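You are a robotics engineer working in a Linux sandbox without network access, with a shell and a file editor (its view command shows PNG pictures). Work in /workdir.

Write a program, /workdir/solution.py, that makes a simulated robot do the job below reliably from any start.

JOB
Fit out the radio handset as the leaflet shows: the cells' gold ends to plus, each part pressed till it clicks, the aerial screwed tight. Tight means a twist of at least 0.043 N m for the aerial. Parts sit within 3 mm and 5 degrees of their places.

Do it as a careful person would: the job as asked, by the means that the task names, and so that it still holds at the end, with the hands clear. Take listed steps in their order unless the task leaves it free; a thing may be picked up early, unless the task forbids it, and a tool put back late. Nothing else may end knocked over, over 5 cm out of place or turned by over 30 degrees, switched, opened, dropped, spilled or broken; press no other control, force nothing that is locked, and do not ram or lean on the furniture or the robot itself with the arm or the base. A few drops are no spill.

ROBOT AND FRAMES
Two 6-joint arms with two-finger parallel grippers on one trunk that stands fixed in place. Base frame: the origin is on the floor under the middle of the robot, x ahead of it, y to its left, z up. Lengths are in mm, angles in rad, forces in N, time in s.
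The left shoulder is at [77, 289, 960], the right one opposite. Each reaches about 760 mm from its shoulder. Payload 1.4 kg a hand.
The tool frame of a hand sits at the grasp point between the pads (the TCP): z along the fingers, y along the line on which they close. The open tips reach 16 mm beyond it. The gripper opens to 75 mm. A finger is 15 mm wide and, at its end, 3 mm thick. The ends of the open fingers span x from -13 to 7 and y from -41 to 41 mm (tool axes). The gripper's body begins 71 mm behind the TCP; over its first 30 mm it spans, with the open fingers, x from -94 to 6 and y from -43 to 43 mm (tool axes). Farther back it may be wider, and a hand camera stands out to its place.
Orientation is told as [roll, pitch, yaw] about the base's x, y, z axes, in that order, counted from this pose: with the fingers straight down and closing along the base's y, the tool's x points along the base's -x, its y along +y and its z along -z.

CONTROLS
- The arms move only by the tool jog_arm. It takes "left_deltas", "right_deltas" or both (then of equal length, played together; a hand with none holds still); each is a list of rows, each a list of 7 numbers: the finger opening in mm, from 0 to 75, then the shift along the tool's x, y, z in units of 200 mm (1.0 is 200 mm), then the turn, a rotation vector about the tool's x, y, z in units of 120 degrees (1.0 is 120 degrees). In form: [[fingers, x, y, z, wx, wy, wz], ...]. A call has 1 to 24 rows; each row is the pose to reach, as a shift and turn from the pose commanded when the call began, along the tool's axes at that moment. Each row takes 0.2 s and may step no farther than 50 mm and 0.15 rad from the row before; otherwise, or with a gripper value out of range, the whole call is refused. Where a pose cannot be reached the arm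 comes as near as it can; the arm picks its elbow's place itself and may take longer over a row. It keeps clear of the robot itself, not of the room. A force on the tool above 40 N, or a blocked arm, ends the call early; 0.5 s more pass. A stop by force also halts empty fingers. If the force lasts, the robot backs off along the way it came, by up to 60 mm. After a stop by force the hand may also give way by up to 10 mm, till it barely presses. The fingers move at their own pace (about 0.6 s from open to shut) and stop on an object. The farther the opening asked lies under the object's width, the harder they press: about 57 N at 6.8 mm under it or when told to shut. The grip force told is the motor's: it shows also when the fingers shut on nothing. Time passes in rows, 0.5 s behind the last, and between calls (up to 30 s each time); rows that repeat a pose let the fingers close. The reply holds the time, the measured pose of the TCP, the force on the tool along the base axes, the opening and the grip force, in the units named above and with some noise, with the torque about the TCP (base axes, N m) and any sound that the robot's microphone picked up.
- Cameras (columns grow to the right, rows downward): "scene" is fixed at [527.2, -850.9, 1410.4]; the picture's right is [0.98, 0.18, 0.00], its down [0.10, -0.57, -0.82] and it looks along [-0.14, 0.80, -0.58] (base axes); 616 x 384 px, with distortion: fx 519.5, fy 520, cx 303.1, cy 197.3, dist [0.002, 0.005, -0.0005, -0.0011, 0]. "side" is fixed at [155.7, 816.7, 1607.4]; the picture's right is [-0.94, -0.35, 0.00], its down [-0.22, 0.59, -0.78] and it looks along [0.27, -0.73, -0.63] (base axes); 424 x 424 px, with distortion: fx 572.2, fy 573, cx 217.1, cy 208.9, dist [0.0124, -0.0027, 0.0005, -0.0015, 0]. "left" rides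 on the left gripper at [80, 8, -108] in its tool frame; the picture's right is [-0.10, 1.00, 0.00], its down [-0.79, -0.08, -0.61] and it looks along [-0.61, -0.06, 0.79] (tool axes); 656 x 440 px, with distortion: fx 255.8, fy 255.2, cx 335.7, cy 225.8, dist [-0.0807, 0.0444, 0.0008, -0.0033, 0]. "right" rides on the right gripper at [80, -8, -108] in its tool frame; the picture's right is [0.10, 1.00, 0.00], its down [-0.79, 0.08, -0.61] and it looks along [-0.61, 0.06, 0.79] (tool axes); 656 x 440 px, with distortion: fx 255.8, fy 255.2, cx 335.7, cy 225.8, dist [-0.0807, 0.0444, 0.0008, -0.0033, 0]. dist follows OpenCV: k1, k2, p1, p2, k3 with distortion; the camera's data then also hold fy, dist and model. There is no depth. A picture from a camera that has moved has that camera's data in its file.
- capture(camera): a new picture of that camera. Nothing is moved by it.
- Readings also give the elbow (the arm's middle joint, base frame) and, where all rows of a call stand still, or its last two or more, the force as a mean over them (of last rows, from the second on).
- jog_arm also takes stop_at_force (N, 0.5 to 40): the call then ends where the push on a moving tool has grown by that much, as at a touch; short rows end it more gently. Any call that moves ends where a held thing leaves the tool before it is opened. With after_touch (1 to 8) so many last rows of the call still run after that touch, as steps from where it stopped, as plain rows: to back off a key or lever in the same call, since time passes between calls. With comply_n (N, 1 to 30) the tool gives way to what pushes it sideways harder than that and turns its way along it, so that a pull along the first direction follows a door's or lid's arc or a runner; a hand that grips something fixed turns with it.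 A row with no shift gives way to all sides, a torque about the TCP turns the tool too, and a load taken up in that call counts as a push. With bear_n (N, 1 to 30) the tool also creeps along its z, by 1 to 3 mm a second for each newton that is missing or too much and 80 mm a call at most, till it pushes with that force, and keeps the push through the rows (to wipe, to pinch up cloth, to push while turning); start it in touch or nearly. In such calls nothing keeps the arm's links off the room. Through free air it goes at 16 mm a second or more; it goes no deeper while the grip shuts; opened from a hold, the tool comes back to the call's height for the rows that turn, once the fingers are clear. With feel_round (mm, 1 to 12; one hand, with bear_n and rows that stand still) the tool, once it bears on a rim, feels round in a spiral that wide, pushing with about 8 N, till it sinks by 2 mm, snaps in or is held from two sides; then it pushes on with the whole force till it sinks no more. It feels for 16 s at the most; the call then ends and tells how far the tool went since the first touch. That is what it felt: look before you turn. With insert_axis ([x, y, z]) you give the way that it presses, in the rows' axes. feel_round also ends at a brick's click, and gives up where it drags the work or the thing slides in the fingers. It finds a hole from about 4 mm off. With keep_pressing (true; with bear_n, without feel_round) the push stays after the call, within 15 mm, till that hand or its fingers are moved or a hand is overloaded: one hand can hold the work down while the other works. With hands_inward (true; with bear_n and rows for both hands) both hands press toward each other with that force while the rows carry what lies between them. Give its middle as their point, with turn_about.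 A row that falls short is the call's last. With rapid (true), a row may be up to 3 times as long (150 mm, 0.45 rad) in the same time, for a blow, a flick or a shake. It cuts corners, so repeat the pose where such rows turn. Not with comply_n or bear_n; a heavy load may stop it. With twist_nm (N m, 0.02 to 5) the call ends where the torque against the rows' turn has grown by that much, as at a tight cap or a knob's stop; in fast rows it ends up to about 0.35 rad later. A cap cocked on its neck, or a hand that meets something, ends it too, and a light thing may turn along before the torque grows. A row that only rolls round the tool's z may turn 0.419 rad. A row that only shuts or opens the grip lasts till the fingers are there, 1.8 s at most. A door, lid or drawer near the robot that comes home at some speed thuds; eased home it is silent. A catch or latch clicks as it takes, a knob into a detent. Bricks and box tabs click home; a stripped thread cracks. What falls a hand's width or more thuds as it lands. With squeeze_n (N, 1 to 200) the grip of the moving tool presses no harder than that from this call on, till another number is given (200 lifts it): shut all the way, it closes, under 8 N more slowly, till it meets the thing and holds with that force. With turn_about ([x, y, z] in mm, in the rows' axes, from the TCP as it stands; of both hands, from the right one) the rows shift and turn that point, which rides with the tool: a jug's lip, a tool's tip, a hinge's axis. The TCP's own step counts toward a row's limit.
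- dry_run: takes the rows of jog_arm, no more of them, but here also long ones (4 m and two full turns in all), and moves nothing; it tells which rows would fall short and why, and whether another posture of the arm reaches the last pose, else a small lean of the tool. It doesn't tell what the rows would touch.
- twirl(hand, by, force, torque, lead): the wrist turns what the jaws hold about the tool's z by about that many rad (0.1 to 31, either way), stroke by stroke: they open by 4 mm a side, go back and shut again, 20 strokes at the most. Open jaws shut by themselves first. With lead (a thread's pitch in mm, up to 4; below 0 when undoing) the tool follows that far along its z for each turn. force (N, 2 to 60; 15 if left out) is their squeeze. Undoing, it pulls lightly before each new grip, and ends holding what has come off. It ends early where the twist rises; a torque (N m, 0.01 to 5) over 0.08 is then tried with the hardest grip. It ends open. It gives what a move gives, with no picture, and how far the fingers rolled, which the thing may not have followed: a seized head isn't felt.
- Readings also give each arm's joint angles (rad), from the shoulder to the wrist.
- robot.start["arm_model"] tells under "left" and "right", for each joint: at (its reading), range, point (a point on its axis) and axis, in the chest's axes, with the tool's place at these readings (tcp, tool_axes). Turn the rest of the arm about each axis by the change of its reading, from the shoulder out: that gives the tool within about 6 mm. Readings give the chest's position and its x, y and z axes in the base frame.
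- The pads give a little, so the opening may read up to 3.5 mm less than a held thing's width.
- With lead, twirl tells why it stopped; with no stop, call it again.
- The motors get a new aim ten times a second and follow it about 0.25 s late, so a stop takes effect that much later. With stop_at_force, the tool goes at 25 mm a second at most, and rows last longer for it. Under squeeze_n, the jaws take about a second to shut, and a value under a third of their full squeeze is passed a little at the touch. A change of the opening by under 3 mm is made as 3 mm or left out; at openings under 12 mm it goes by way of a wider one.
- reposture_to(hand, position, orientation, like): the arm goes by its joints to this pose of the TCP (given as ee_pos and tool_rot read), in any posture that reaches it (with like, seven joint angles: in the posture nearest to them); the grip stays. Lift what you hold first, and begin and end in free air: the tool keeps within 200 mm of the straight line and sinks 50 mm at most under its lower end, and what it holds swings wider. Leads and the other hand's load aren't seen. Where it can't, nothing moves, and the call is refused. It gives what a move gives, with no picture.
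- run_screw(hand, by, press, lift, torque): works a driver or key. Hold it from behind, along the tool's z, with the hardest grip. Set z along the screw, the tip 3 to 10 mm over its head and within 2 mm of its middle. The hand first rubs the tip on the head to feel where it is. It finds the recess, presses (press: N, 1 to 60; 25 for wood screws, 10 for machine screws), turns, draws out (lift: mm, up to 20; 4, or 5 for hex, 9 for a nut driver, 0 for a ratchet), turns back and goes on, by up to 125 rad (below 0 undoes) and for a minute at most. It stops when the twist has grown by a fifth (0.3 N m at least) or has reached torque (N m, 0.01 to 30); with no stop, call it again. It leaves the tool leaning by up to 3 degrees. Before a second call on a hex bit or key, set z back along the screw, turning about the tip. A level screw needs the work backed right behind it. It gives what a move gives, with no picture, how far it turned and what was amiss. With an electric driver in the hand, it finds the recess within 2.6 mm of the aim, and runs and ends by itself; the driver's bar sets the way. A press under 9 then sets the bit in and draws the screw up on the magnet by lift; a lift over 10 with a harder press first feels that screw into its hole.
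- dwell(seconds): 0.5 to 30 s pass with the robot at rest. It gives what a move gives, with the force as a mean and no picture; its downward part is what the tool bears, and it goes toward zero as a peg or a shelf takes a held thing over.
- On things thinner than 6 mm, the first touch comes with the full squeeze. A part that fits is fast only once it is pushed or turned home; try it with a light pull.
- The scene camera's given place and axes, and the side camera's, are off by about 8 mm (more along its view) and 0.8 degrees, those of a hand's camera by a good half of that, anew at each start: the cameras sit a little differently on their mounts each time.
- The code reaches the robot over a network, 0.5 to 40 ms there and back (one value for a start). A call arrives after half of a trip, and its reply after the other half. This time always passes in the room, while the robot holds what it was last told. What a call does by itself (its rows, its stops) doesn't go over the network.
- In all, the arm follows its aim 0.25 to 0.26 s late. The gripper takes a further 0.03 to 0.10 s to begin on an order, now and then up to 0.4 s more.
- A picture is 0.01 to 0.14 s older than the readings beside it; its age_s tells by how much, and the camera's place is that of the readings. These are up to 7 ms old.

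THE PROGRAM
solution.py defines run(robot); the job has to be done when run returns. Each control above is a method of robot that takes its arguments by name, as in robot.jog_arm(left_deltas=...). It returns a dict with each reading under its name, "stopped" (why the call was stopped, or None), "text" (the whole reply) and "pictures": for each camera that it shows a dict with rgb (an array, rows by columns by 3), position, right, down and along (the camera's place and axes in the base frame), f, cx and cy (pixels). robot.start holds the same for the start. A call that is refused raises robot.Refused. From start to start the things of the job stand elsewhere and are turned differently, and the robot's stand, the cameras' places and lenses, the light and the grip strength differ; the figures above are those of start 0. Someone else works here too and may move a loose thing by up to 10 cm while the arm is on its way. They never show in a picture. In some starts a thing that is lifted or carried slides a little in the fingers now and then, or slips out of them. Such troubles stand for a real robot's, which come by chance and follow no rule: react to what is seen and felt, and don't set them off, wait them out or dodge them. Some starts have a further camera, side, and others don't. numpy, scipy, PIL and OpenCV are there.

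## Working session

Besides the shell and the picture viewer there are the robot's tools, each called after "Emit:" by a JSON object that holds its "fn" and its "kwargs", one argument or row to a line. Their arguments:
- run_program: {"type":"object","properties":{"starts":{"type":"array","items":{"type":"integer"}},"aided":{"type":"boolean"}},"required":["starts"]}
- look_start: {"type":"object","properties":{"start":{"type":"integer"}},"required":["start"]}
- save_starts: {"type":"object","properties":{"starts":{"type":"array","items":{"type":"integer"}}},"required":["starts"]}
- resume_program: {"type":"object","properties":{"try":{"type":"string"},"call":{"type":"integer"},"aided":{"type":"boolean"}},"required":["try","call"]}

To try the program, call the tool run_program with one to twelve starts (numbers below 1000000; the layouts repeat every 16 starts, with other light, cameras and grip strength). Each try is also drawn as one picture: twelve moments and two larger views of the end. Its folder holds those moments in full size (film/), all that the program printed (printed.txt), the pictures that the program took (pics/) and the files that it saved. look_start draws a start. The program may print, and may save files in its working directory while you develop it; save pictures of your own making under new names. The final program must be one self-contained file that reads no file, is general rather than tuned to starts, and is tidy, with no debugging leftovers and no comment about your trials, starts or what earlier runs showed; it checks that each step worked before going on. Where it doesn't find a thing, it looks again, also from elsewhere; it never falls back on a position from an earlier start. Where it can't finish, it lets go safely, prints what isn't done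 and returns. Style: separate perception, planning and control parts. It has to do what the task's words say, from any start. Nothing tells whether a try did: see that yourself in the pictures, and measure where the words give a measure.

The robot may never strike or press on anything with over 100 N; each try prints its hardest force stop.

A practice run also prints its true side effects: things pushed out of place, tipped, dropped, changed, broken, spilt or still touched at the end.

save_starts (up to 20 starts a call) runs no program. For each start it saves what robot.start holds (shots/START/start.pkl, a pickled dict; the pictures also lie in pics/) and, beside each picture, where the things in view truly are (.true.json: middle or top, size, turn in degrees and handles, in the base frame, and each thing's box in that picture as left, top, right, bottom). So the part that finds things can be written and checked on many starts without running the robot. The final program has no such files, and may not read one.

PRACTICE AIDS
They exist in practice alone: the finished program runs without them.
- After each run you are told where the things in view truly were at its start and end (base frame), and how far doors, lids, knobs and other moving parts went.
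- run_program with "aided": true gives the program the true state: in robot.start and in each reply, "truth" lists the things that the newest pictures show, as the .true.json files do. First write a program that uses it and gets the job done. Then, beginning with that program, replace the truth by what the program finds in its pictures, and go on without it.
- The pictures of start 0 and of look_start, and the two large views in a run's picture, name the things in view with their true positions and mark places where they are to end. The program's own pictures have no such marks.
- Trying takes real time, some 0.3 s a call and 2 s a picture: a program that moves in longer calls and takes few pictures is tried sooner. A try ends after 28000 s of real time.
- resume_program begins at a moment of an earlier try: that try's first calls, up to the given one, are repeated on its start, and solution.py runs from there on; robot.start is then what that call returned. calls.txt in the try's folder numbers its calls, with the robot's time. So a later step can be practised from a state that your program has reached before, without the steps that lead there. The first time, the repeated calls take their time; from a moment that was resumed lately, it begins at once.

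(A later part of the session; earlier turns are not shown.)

View /workdir/tmp/a.png

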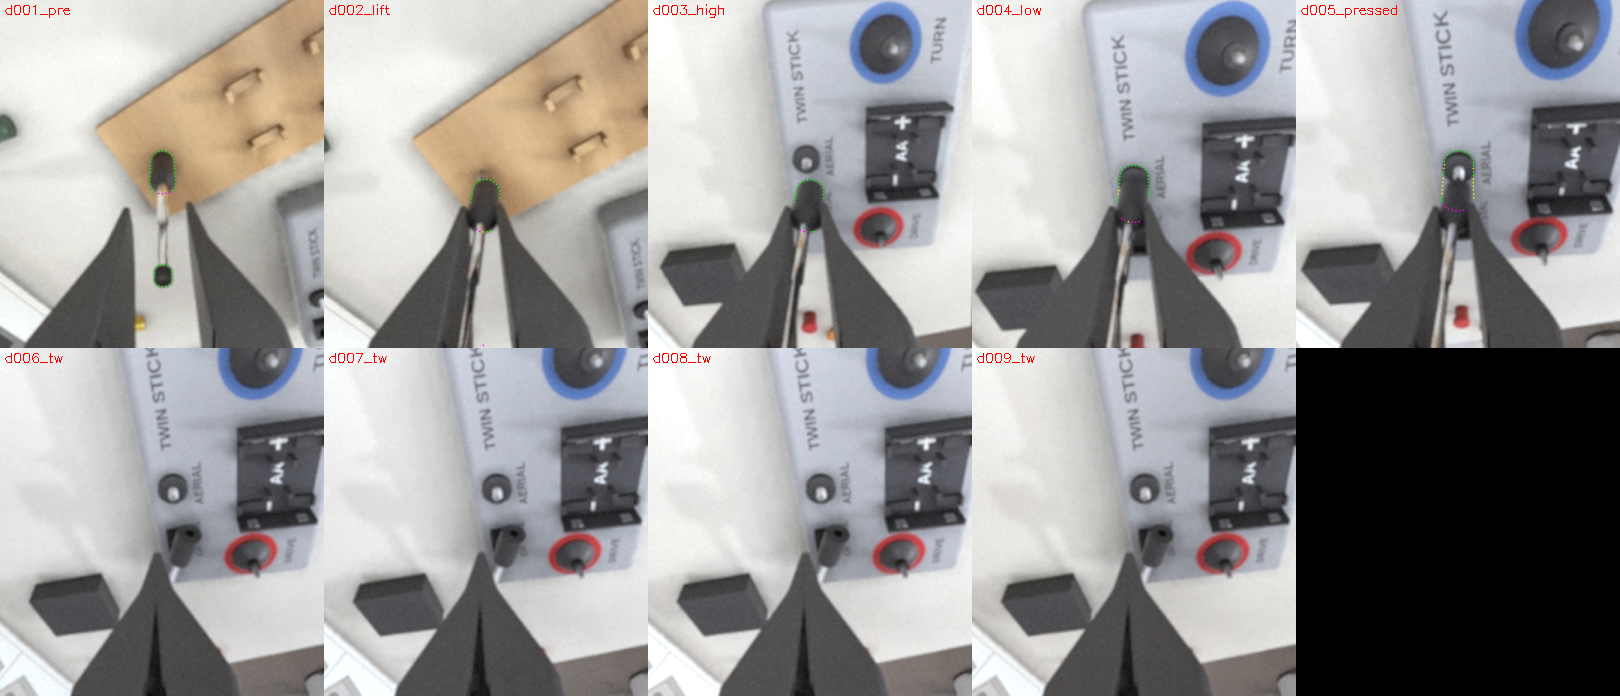

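```bash
cd /workdir && ls -la . src exp tools && wc -l src/*.py exp/*.py tools/*
```

```text
.:
total 124
drwxr-xr-x 11 agent agent  4096 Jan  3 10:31 .
drwxr-xr-x 22 root  root   4096 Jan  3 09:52 ..
drwxr-xr-x  2 agent agent  4096 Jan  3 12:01 __pycache__
drwxr-xr-x  2 agent agent  4096 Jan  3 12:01 exp
drwxr-xr-x  2 agent agent  4096 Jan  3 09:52 pics
drwxr-xr-x 39 agent agent  4096 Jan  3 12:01 runs
drwxr-xr-x 18 agent agent  4096 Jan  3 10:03 shots
-rw-r--r--  1 agent agent 79427 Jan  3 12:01 solution.py
drwxr-xr-x  2 agent agent  4096 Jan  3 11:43 src
drwxr-xr-x  3 agent agent  4096 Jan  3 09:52 start0
drwxr-xr-x  2 agent agent  4096 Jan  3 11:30 tmp
drwxr-xr-x  2 agent agent  4096 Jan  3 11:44 tools

exp:
total 44
drwxr-xr-x  2 agent agent 4096 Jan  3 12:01 .
drwxr-xr-x 11 agent agent 4096 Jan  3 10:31 ..
-rw-r--r--  1 agent agent 1757 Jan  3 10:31 collect.py
-rw-r--r--  1 agent agent 7474 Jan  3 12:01 dev.py
-rw-r--r--  1 agent agent 1536 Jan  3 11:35 e1.py
-rw-r--r--  1 agent agent  237 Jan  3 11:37 e2.py
-rw-r--r--  1 agent agent  418 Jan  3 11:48 e3.py
-rw-r--r--  1 agent agent  618 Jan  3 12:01 e4.py
-rw-r--r--  1 agent agent 2191 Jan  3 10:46 survey.py
-rw-r--r--  1 agent agent  612 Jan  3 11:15 world.py

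src:
total 108
drwxr-xr-x  2 agent agent 4096 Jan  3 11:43 .
drwxr-xr-x 11 agent agent 4096 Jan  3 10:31 ..
-rw-r--r--  1 agent agent  261 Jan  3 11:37 00_head.py
-rw-r--r--  1 agent agent 6308 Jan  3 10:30 10_geometry.py
-rw-r--r--  1 agent agent 4458 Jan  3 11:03 20_view.py
-rw-r--r--  1 agent agent 7667 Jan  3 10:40 21_handset.py
-rw-r--r--  1 agent agent 5324 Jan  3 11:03 23_outline.py
-rw-r--r--  1 agent agent 1262 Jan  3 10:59 24_hand.py
-rw-r--r--  1 agent agent 6067 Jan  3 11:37 25_calibration.py
-rw-r--r--  1 agent agent 8400 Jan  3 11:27 26_parts.py
-rw-r--r--  1 agent agent 4083 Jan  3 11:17 27_room.py
-rw-r--r--  1 agent agent 2406 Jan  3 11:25 30_survey.py
-rw-r--r--  1 agent agent 6857 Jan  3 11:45 31_clearance.py
-rw-r--r--  1 agent agent 8470 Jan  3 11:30 32_holds.py
-rw-r--r--  1 agent agent 9772 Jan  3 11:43 40_arm.py

tools:
total 172
drwxr-xr-x  2 agent agent 4096 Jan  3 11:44 .
drwxr-xr-x 11 agent agent 4096 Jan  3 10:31 ..
-rw-r--r--  1 agent agent  596 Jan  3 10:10 ba0.py
-rw-r--r--  1 agent agent 3664 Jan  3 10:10 ba1.py
-rw-r--r--  1 agent agent 1221 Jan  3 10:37 ba2.py
-rw-r--r--  1 agent agent 1297 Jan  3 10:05 base0.py
-rw-r--r--  1 agent agent 2869 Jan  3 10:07 base1.py
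-rw-r--r--  1 agent agent 2718 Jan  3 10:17 base2.py
-rw-r--r--  1 agent agent  553 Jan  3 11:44 bay.py
-rw-r--r--  1 agent agent 3002 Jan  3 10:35 cal0.py
-rw-r--r--  1 agent agent 2511 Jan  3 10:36 cal1.py
-rw-r--r--  1 agent agent  986 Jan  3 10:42 cal2.py
-rw-r--r--  1 agent agent  380 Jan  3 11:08 cal3.py
-rw-r--r--  1 agent agent  446 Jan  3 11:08 cal4.py
-rw-r--r--  1 agent agent  414 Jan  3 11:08 cal5.py
-rw-r--r--  1 agent agent 2502 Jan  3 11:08 cal6.py
-rw-r--r--  1 agent agent  519 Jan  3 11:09 cal7.py
-rw-r--r--  1 agent agent 1726 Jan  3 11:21 cal8.py
-rw-r--r--  1 agent agent 1390 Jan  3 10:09 cam.py
-rw-r--r--  1 agent agent 1154 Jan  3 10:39 col0.py
-rw-r--r--  1 agent agent 1395 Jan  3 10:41 col1.py
-rw-r--r--  1 agent agent 3713 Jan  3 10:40 dims.py
-rw-r--r--  1 agent agent  748 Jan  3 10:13 kin0.py
-rw-r--r--  1 agent agent 1402 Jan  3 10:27 layouts.py
-rw-r--r--  1 agent agent  504 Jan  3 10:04 ld.py
-rw-r--r--  1 agent agent  253 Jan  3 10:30 lib.py
-rwxr-xr-x  1 agent agent  166 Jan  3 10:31 mk.sh
-rw-r--r--  1 agent agent  815 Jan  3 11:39 mo.py
-rw-r--r--  1 agent agent 1586 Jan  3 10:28 ortho.py
-rw-r--r--  1 agent agent  964 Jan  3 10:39 parts0.py
-rw-r--r--  1 agent agent  967 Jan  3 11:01 pf0.py
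-rw-r--r--  1 agent agent  384 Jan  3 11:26 pf1.py
-rw-r--r--  1 agent agent  613 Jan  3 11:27 pf2.py
-rw-r--r--  1 agent agent 1014 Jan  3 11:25 pl0.py
-rw-r--r--  1 agent agent  442 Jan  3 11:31 pl1.py
-rw-r--r--  1 agent agent 1352 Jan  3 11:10 rm0.py
-rw-r--r--  1 agent agent  984 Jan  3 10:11 sec.py
-rw-r--r--  1 agent agent 1243 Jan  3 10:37 sec2.py
-rw-r--r--  1 agent agent 2591 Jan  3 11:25 sv0.py
-rw-r--r--  1 agent agent  715 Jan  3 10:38 tips0.py
-rw-r--r--  1 agent agent 2034 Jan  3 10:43 tips1.py
-rw-r--r--  1 agent agent  407 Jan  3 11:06 v1.py
-rw-r--r--  1 agent agent  646 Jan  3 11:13 v2.py
    11 src/00_head.py
   149 src/10_geometry.py
    95 src/20_view.py
   137 src/21_handset.py
    99 src/23_outline.py
    23 src/24_hand.py
   122 src/25_calibration.py
   166 src/26_parts.py
    78 src/27_room.py
    46 src/30_survey.py
   135 src/31_clearance.py
   158 src/32_holds.py
   187 src/40_arm.py
    31 exp/collect.py
    92 exp/dev.py
    21 exp/e1.py
     7 exp/e2.py
     7 exp/e3.py
    10 exp/e4.py
    32 exp/survey.py
    11 exp/world.py
    11 tools/ba0.py
    58 tools/ba1.py
    22 tools/ba2.py
    23 tools/base0.py
    53 tools/base1.py
    48 tools/base2.py
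     7 tools/bay.py
    48 tools/cal0.py
    40 tools/cal1.py
    14 tools/cal2.py
     8 tools/cal3.py
     9 tools/cal4.py
     6 tools/cal5.py
    36 tools/cal6.py
     5 tools/cal7.py
    27 tools/cal8.py
    22 tools/cam.py
    20 tools/col0.py
    20 tools/col1.py
    52 tools/dims.py
    14 tools/kin0.py
    23 tools/layouts.py
    11 tools/ld.py
     5 tools/lib.py
     3 tools/mk.sh
    10 tools/mo.py
    22 tools/ortho.py
    16 tools/parts0.py
    16 tools/pf0.py
     5 tools/pf1.py
    10 tools/pf2.py
    19 tools/pl0.py
     6 tools/pl1.py
    18 tools/rm0.py
    15 tools/sec.py
    18 tools/sec2.py
    38 tools/sv0.py
    11 tools/tips0.py
    32 tools/tips1.py
     7 tools/v1.py
    12 tools/v2.py
  2457 total
```

```bash
cd /workdir && cat src/00_head.py src/10_geometry.py src/20_view.py src/21_handset.py
```

```text
"""Fits out the radio handset: two cells, cover, crystal, two stick knobs, aerial."""
import collections
import functools
import itertools

import cv2
import numpy as np
from scipy import linalg, ndimage, optimize
from scipy.spatial.transform import Rotation


# ======================================================================================
# Geometry and kinematics. Poses are 4 x 4 matrices in mm; most helpers take batches.
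# ======================================================================================

X, Y, Z = np.eye(3)
FINGERS_DOWN = np.diag([-1.0, 1.0, -1.0])
SIDES = {"left": 1, "right": -1}
JOINT_LOW = np.array([-2.58, -1.535, 0.55, -1.535, 0.035, -2.059])
JOINT_HIGH = np.array([3.01, 2.059, 3.054, 1.535, 3.106, 2.059])
ARM_BASE = np.array([60.0, 300.0, 960.0])
SHOULDER, UPPER_ARM, FOREARM, WRIST, HAND = 20.0, 264.0, (245.0, 60.0), 74.0, (166.3, 44.0)


def unit(v):
    return v / np.maximum(np.linalg.norm(v, axis=-1, keepdims=True), 1e-12)


def pose(rotation=np.eye(3), position=(0.0, 0.0, 0.0)):
    rotation, position = np.asarray(rotation, float), np.asarray(position, float)
    out = np.zeros(np.broadcast_shapes(rotation.shape[:-2], position.shape[:-1]) + (4, 4))
    out[..., :3, :3], out[..., :3, 3], out[..., 3, 3] = rotation, position, 1.0
    return out


def shift(x=0.0, y=0.0, z=0.0):
    return pose(position=np.stack(np.broadcast_arrays(x, y, z), -1))


def turn(axis, angle):
    """Pose that turns about an axis through the origin."""
    vector = np.asarray(axis, float) * np.asarray(angle, float)[..., None]
    matrix = Rotation.from_rotvec(vector.reshape(-1, 3)).as_matrix()
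    return pose(matrix.reshape(vector.shape[:-1] + (3, 3)))


def twist(v):
    """Pose from three shifts and a rotation vector."""
    v = np.asarray(v, float)
    return pose(position=v[..., :3]) @ turn(v[..., 3:], 1.0)


def untwist(T):
    vector = Rotation.from_matrix(T[..., :3, :3].reshape(-1, 3, 3)).as_rotvec()
    return np.concatenate([T[..., :3, 3], vector.reshape(T.shape[:-2] + (3,))], -1)


def inverse(T):
    back = np.swapaxes(T[..., :3, :3], -1, -2)
    return pose(back, -(back @ T[..., :3, 3:])[..., 0])


def apply(T, points):
    """Points (... x 3) under one pose, or points (n x 3) under a batch of poses."""
    offset = T[:3, 3] if T.ndim == 2 else T[..., None, :3, 3]
    return np.asarray(points, float) @ np.swapaxes(T[..., :3, :3], -1, -2) + offset


def blend(start, end, fractions):
    """Poses along the straight way from start to end."""
    fractions = np.asarray(fractions, float)
    turning = untwist(inverse(start) @ end)[3:]
    way = start @ turn(turning, fractions)
    way[..., :3, 3] = start[:3, 3] + fractions[..., None] * (end - start)[:3, 3]
    return way


def tilt_of(T):
    """Angle between a pose's z axis and the upright."""
    return np.arccos(np.clip(T[..., 2, 2], -1.0, 1.0))


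def heading_of(T):
    return np.arctan2(T[..., 1, 0], T[..., 0, 0])


def link_poses(side, q):
    """Frames of the six joints and of the tool."""
    sign, q = SIDES[side], np.moveaxis(np.asarray(q, float), -1, 0)
    steps = (pose(position=ARM_BASE * (1, sign, 1)) @ turn(-sign * Z, q[0]),
             shift(x=SHOULDER) @ turn(Y, q[1]),
             shift(z=UPPER_ARM) @ turn(Y, q[2] - np.pi / 2),
             shift(FOREARM[0], 0.0, FOREARM[1]) @ turn(Y, q[3]),
             shift(x=WRIST) @ turn(sign * Z, q[4] - np.pi / 2),
             turn(-sign * X, q[5]),
             shift(HAND[0], 0.0, -HAND[1]) @ turn(Y, np.pi / 2))
    return list(itertools.accumulate(steps, np.matmul))


def forward(side, q):
    return link_poses(side, q)[-1]


def jacobian(side, q):
    """Shift and turn of the tool (base axes) for each joint."""
    sign, frames = SIDES[side], link_poses(side, q)
    axes = np.stack([f[..., :3, :3] @ a for f, a in zip(frames, (-sign * Z, Y, Y, Y, sign * Z, -sign * X))], -2)
    levers = np.stack([frames[-1][..., :3, 3] - f[..., :3, 3] for f in frames[:6]], -2)
    return np.swapaxes(np.concatenate([np.cross(axes, levers), axes], -1), -1, -2)


def backward(side, T):
    """Elbow-up joint angles for tool poses; NaN where they are out of reach."""
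    sign, x, z = SIDES[side], T[..., :3, 0], T[..., :3, 2]
    wrist = T[..., :3, 3] - HAND[1] * x - HAND[0] * z - ARM_BASE * (1, sign, 1)
    azimuth = np.arctan2(wrist[..., 1], wrist[..., 0])
    out = unit(wrist * (1, 1, 0))
    across = np.cross(Z, out)
    pitch = np.arctan2(-z[..., 2], (z * out).sum(-1))
    along = np.cos(pitch)[..., None] * out - np.sin(pitch)[..., None] * Z
    knuckle = wrist - WRIST * along
    radius, height, forearm = (knuckle * out).sum(-1) - SHOULDER, knuckle[..., 2], np.hypot(*FOREARM)
    cosine = (radius ** 2 + height ** 2 - UPPER_ARM ** 2 - forearm ** 2) / (2 * UPPER_ARM * forearm)
    bend = np.arccos(np.where(np.abs(cosine) <= 1, cosine, np.nan))
    lean = np.arctan2(radius, height) - np.arctan2(forearm * np.sin(bend), UPPER_ARM + forearm * np.cos(bend))
    elbow = bend + np.arctan2(FOREARM[1], FOREARM[0])
    under = np.cross(across, along)
    roll = np.arctan2((np.cross(under, x) * z).sum(-1), (under * x).sum(-1))
    swing = np.arcsin(np.clip((z * across).sum(-1), -1, 1))
    return np.stack([-sign * azimuth, lean, elbow, pitch - lean - elbow + np.pi / 2,
                     np.pi / 2 + sign * swing, -sign * roll], -1)


def joint_room(q):
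    """Distance of the nearest joint from its limit; -1 where there is no posture."""
    return np.nan_to_num(np.minimum(q - JOINT_LOW, JOINT_HIGH - q).min(-1), nan=-1.0)


def robust_fit(residuals, start, steps, prior, rounds=4):
    """Gauss-Newton fit that discounts outliers.

    residuals maps a batch of parameter vectors to errors in standard deviations, prior is the
    information on the parameters' being zero. Returns the parameters, the information that the
    errors gave on them, and the last errors."""
    x, steps = np.array(start, float), np.asarray(steps, float)
    for _ in range(rounds):
        errors = residuals(x + np.vstack([np.zeros(len(x)), np.diag(steps)]))
        slopes = (errors[1:] - errors[0]) / steps[:, None]
        scale = max(2.0, 2.0 * np.median(np.abs(errors[0])))
        weighted = slopes / (1 + (errors[0] / scale) ** 2)
        information = weighted @ slopes.T
        x -= np.linalg.solve(information + prior, weighted @ errors[0] + prior @ x)
    return x, information, residuals(x[None])[0]


def spread(*sigmas):
    """Information matrix of independent parameters with these standard deviations."""
    return np.diag(1.0 / np.square(np.hstack(sigmas)))


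# ======================================================================================
# Perception: pictures
# ======================================================================================

# hue and its tolerance in degrees, range of saturation, range of brightness
COLOURS = {
    "red": (0, 13, 0.38, 1.0, 0.15, 9.0),
    "blue": (221, 16, 0.30, 1.0, 0.15, 9.0),
    "orange": (22, 6.5, 0.45, 1.0, 0.35, 9.0),
    "wood": (31, 6, 0.28, 0.60, 0.45, 9.0),
    "gold": (46, 10, 0.38, 1.0, 0.30, 9.0),
    "green": (138, 42, 0.11, 1.0, 0.12, 0.75),
    "black": (0, 180, 0.0, 0.25, 0.0, 0.47),
    "dark": (0, 180, 0.0, 1.0, 0.0, 0.50),
    "pale": (0, 180, 0.0, 0.16, 0.55, 9.0),
}


def white_of(picture):
    """The colour that bright, pale surfaces have in a picture."""
    sample = cv2.blur(np.asarray(picture["rgb"], np.float32), (5, 5))[::4, ::4].reshape(-1, 3)
    level = sample.mean(-1)
    pale = (np.ptp(sample, axis=-1) < 0.35 * level) & (sample.max(-1) < 250)
    if pale.sum() > 100:
        sample, level = sample[pale], level[pale]
    return np.maximum(np.median(sample[level >= 0.6 * np.percentile(level, 97)], 0), 1.0)


class View:
    """A white-balanced picture, its lens, and the pose of the camera that took it."""

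    def __init__(self, picture, white=None):
        self.focal = np.array([picture["f"], picture.get("fy", picture["f"])])
        self.centre = np.array([picture["cx"], picture["cy"]])
        self.dist = np.array(picture.get("dist", np.zeros(5)), float)
        axes = np.array([picture["right"], picture["down"], picture["along"]], float).T
        self.pose = pose(Rotation.from_matrix(axes).as_matrix(), picture["position"])
        self.rgb = np.float32(picture["rgb"] / (white_of(picture) if white is None else white))
        self.grey = self.rgb.mean(-1)
        self.hidden = np.zeros(self.grey.shape, np.uint8)
        self._masks = {}

    def pixels(self, points):
        """Pixels of points given in the camera's frame."""
        k1, k2, p1, p2, k3 = self.dist
        x, y = np.moveaxis(np.clip(points[..., :2] / np.maximum(points[..., 2:], 1e-3), -3, 3), -1, 0)
        r2 = x * x + y * y
        gain = 1 + r2 * (k1 + r2 * (k2 + r2 * k3))
        return self.centre + self.focal * np.stack([x * gain + 2 * p1 * x * y + p2 * (r2 + 2 * x * x),
                                                    y * gain + 2 * p2 * x * y + p1 * (r2 + 2 * y * y)], -1)

    def project(self, points):
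        return self.pixels(apply(inverse(self.pose), points))

    def rays(self, pixels):
        """Directions, in the camera's frame, in which these pixels look."""
        pixels = np.asarray(pixels, float)
        lens = np.array([[self.focal[0], 0, self.centre[0]], [0, self.focal[1], self.centre[1]], [0, 0, 1]])
        flat = cv2.undistortPointsIter(pixels.reshape(-1, 1, 2), lens, self.dist, None, None, (3, 30, 1e-8))
        return np.concatenate([flat.reshape(pixels.shape), np.ones(pixels.shape[:-1] + (1,))], -1)

    def on_level(self, pixels, height):
        """Points at this height that the pixels show."""
        rays = self.rays(pixels) @ self.pose[:3, :3].T
        return self.pose[:3, 3] + rays * (height - self.pose[2, 3]) / np.minimum(rays[..., 2:], -1e-3)

    def inside(self, pixels, margin=2):
        size = np.array(self.grey.shape[::-1])
        return ((pixels >= margin) & (pixels <= size - 1 - margin)).all(-1)

    @staticmethod
    def sample(image, pixels):
        """Values of an image at a two-dimensional array of pixels."""
        return cv2.remap(image, pixels.astype(np.float32), None, cv2.INTER_LINEAR, borderMode=cv2.BORDER_REPLICATE)

    def hsv(self):
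        return np.moveaxis(cv2.cvtColor(cv2.GaussianBlur(self.rgb, (0, 0), 0.8), cv2.COLOR_RGB2HSV), -1, 0)

    def mask(self, colour):
        """255 where the picture has this colour, else 0."""
        if colour not in self._masks:
            hue, width, dull, vivid, dark, bright = COLOURS[colour]
            h, s, v = self.hsv
            match = (np.abs((h - hue + 180) % 360 - 180) <= width) & (s >= dull) & (s <= vivid)
            match &= (v >= dark) & (v <= bright)
            self._masks[colour] = np.uint8(255) * match
        return self._masks[colour]


def peak_offset(before, top, after):
    """Where a parabola through three neighbouring values has its top."""
    return 0.5 * (before - after) / np.minimum(before - 2 * top + after, -1e-9)


# ======================================================================================
# Perception: the handset. Its frame lies on the table under its middle, with x toward the
# blue stick and y toward the aerial.
# ======================================================================================

FACE = 30.0
RINGS = {"red": np.array([-60.0, -8.0, FACE]), "blue": np.array([60.0, -8.0, FACE])}
RING_RADIUS = 18.92
RING_TINT = {"red": np.float32([1.0, -0.5, -0.5]), "blue": np.float32([-0.8, -0.2, 1.0])}
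# text, middle, width and height of the lettering on the face
WORDS = (("CRYSTAL", -40.08, 28.47, 30.2, 5.3), ("AERIAL", -0.18, 25.48, 27.4, 5.5),
         ("TWIN", 33.10, 40.14, 21.0, 6.0), ("STICK", 58.66, 40.21, 24.4, 6.1),
         ("DRIVE", -60.29, -35.81, 22.6, 5.7), ("TURN", 59.48, -35.81, 20.8, 5.4))
PRINT_STEP = 0.4


def face_grid(x, y, columns, rows):
    """Points of the face in a patch of so many steps to each side of (x, y)."""
    u, v = np.meshgrid(np.arange(-columns, columns + 1), np.arange(rows, -rows - 1, -1))
    return np.stack([x + PRINT_STEP * u, y + PRINT_STEP * v, np.full(u.shape, FACE)], -1)


@functools.cache
def lettering(text, width, height):
    """How dark lettering of this size looks, with a small border round it."""
    sheet = np.zeros((200, 160 * len(text)), np.uint8)
    cv2.putText(sheet, text, (20, 150), cv2.FONT_HERSHEY_DUPLEX, 4, 255, 14, cv2.LINE_AA)
    left, top, wide, high = cv2.boundingRect(sheet)
    scale = np.array([wide / width, -high / height])
    sheet = cv2.GaussianBlur(sheet.astype(np.float32), (0, 0), 0.3 * scale[0], sigmaY=-0.3 * scale[1])
    grid = face_grid(0, 0, int((width / 2 + 1.5) / PRINT_STEP), int((height / 2 + 1.5) / PRINT_STEP))
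    return -View.sample(sheet, grid[..., :2] * scale + (left + wide / 2 - 0.5, top + high / 2 - 0.5))


def find_words(view, to_camera, reach):
    """Places on the face and pixels of the words that show within reach mm of where they should."""
    places, pixels, margin = [], [], int(reach / PRINT_STEP) + 2
    for text, x, y, width, height in WORDS:
        pattern = lettering(text, width, height)
        grid = view.pixels(apply(to_camera, face_grid(x, y, pattern.shape[1] // 2 + margin,
                                                      pattern.shape[0] // 2 + margin)))
        zoom = [np.linalg.norm(np.diff(grid, axis=a), axis=-1).mean() for a in (1, 0)]
        if min(zoom) < 0.16 or not view.inside(grid[margin:-margin, margin:-margin], 0).all():
            continue
        pattern = cv2.GaussianBlur(pattern, (0, 0), 0.9 / zoom[0], sigmaY=0.9 / zoom[1])
        score = cv2.matchTemplate(view.sample(view.grey, grid), pattern, cv2.TM_CCOEFF_NORMED)
        _, best, _, (column, row) = cv2.minMaxLoc(score)
        if best > 0.7 and 0 < column < 2 * margin and 0 < row < 2 * margin:
            du = column + peak_offset(*score[row, column - 1:column + 2]) - margin
            dv = row + peak_offset(*score[row - 1:row + 2, column]) - margin
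            places.append((x, y, FACE))
            pixels.append(view.pixels(apply(to_camera, (x + du * PRINT_STEP, y - dv * PRINT_STEP, FACE))))
    return np.reshape(places, (-1, 3)), np.reshape(pixels, (-1, 2))


def find_ring_edges(view, to_camera, reach):
    """Places, pixels and outward directions in the picture of points on the coloured rings' rims."""
    angles = np.linspace(0, 2 * np.pi, 32, endpoint=False)
    spokes = np.stack([np.cos(angles), np.sin(angles), 0 * angles], -1)
    radii = RING_RADIUS + np.arange(-reach - 2.4, reach + 2.5, 0.2)
    rows, found = np.arange(len(angles)), []
    for colour, middle in RINGS.items():
        grid = view.pixels(apply(to_camera, middle + spokes[:, None] * radii[:, None]))
        rgb = ndimage.gaussian_filter1d(view.sample(view.rgb, grid), 2.5, axis=1)
        tint, grey = rgb @ RING_TINT[colour], rgb.min(-1)
        fall = -np.gradient(tint, axis=1)
        at = 12 + fall[:, 12:-12].argmax(1)
        inner, outer = tint[rows, at - 10], tint[rows, at + 10]
        good = ((inner - outer > 0.12) & (outer < 0.5 * inner) & (grey[rows, at + 10] > 1.2 * grey[rows, at - 10])
                & (at > 12) & (at < len(radii) - 13) & view.inside(grid).all(1))
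        radius = radii[at] + 0.2 * np.clip(peak_offset(*(fall[rows, at + k] for k in (-1, 0, 1))), -1, 1)
        places = middle + RING_RADIUS * spokes
        along = view.pixels(apply(to_camera, places + np.cross(Z, spokes))) - view.pixels(apply(to_camera, places))
        found.append(np.hstack([places, view.pixels(apply(to_camera, middle + radius[:, None] * spokes)),
                                unit(along[:, ::-1] * (1, -1))])[good])
    return np.split(np.vstack(found), (3, 5), axis=1)


def track_handset(view, camera, doubt):
    """Refines a camera's pose in the handset's frame, which may be off by doubt mm.

    Returns the pose and the information on its twist, or None if too little of the face shows."""
    prior, x = spread([2 * doubt] * 3, [doubt / 100] * 3), np.zeros(6)
    for reach in (doubt, max(doubt / 2, 2.5), 2.0, 1.5):
        to_camera = inverse(camera @ twist(x))
        words, word_pixels = find_words(view, to_camera, reach)
        rim, rim_pixels, outward = find_ring_edges(view, to_camera, reach)
        if 6 * len(words) + len(rim) < 20:
            return None

        def residuals(xs):
            shown = view.pixels(apply(inverse(camera @ twist(xs)), np.vstack([words, rim])))
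            return np.hstack([(shown[:, :len(words)] - word_pixels).reshape(len(xs), -1) / 0.25,
                              ((shown[:, len(words):] - rim_pixels) * outward).sum(-1) / 0.5])

        x, information, errors = robust_fit(residuals, x, [0.01] * 3 + [1e-4] * 3, prior)
    words_met = (np.abs(errors[:2 * len(words)]).reshape(-1, 2).max(1) < 3).sum()
    rim_met = (np.abs(errors[2 * len(words):]) < 2).sum()
    if words_met < 1 or 6 * words_met + rim_met < max(26, 0.6 * (6 * len(words) + len(rim))):
        return None
    return camera @ twist(x), information


def ring_blobs(view, colour):
    """Middle pixels and long radii of the blobs of a colour that surround something dark."""
    mask = view.mask(colour)
    blobs = []
    for contour in cv2.findContours(mask, cv2.RETR_EXTERNAL, cv2.CHAIN_APPROX_NONE)[0]:
        hull = cv2.convexHull(contour)
        if len(hull) >= 6 and cv2.contourArea(hull) > 80:
            filled = cv2.fillConvexPoly(np.zeros_like(mask), hull, 1) > 0
            if 0.2 < mask[filled].mean() / 255 < 0.85:
                middle, axes, _ = cv2.fitEllipse(hull)
                blobs.append((middle, max(axes) / 2))
    return blobs


def find_handset(view):
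    """Searches the whole picture; returns what track_handset does, for a handset that lies flat."""
    for (red, red_size), (blue, blue_size) in itertools.product(ring_blobs(view, "red"), ring_blobs(view, "blue")):
        rays = view.rays([red, blue]) @ view.pose[:3, :3].T
        if unit(rays)[:, 2].max() > -0.25:
            continue
        rays /= -rays[:, 2:]
        span = rays[1] - rays[0]
        rays *= np.linalg.norm(RINGS["blue"] - RINGS["red"]) / max(np.linalg.norm(span), 1e-6)
        radii = np.array([red_size, blue_size]) * (rays @ view.pose[:3, 2]) / view.focal[0]
        if (np.abs(np.log(radii / RING_RADIUS)) > 0.45).any():
            continue
        handset = (pose(position=view.pose[:3, 3] + rays[0]) @ turn(Z, np.arctan2(span[1], span[0]))
                   @ pose(position=-RINGS["red"]))
        found = track_handset(view, inverse(handset) @ view.pose, 7.0)
        if found and tilt_of(view.pose @ inverse(found[0])) < 0.2:
            return found
    return None
```

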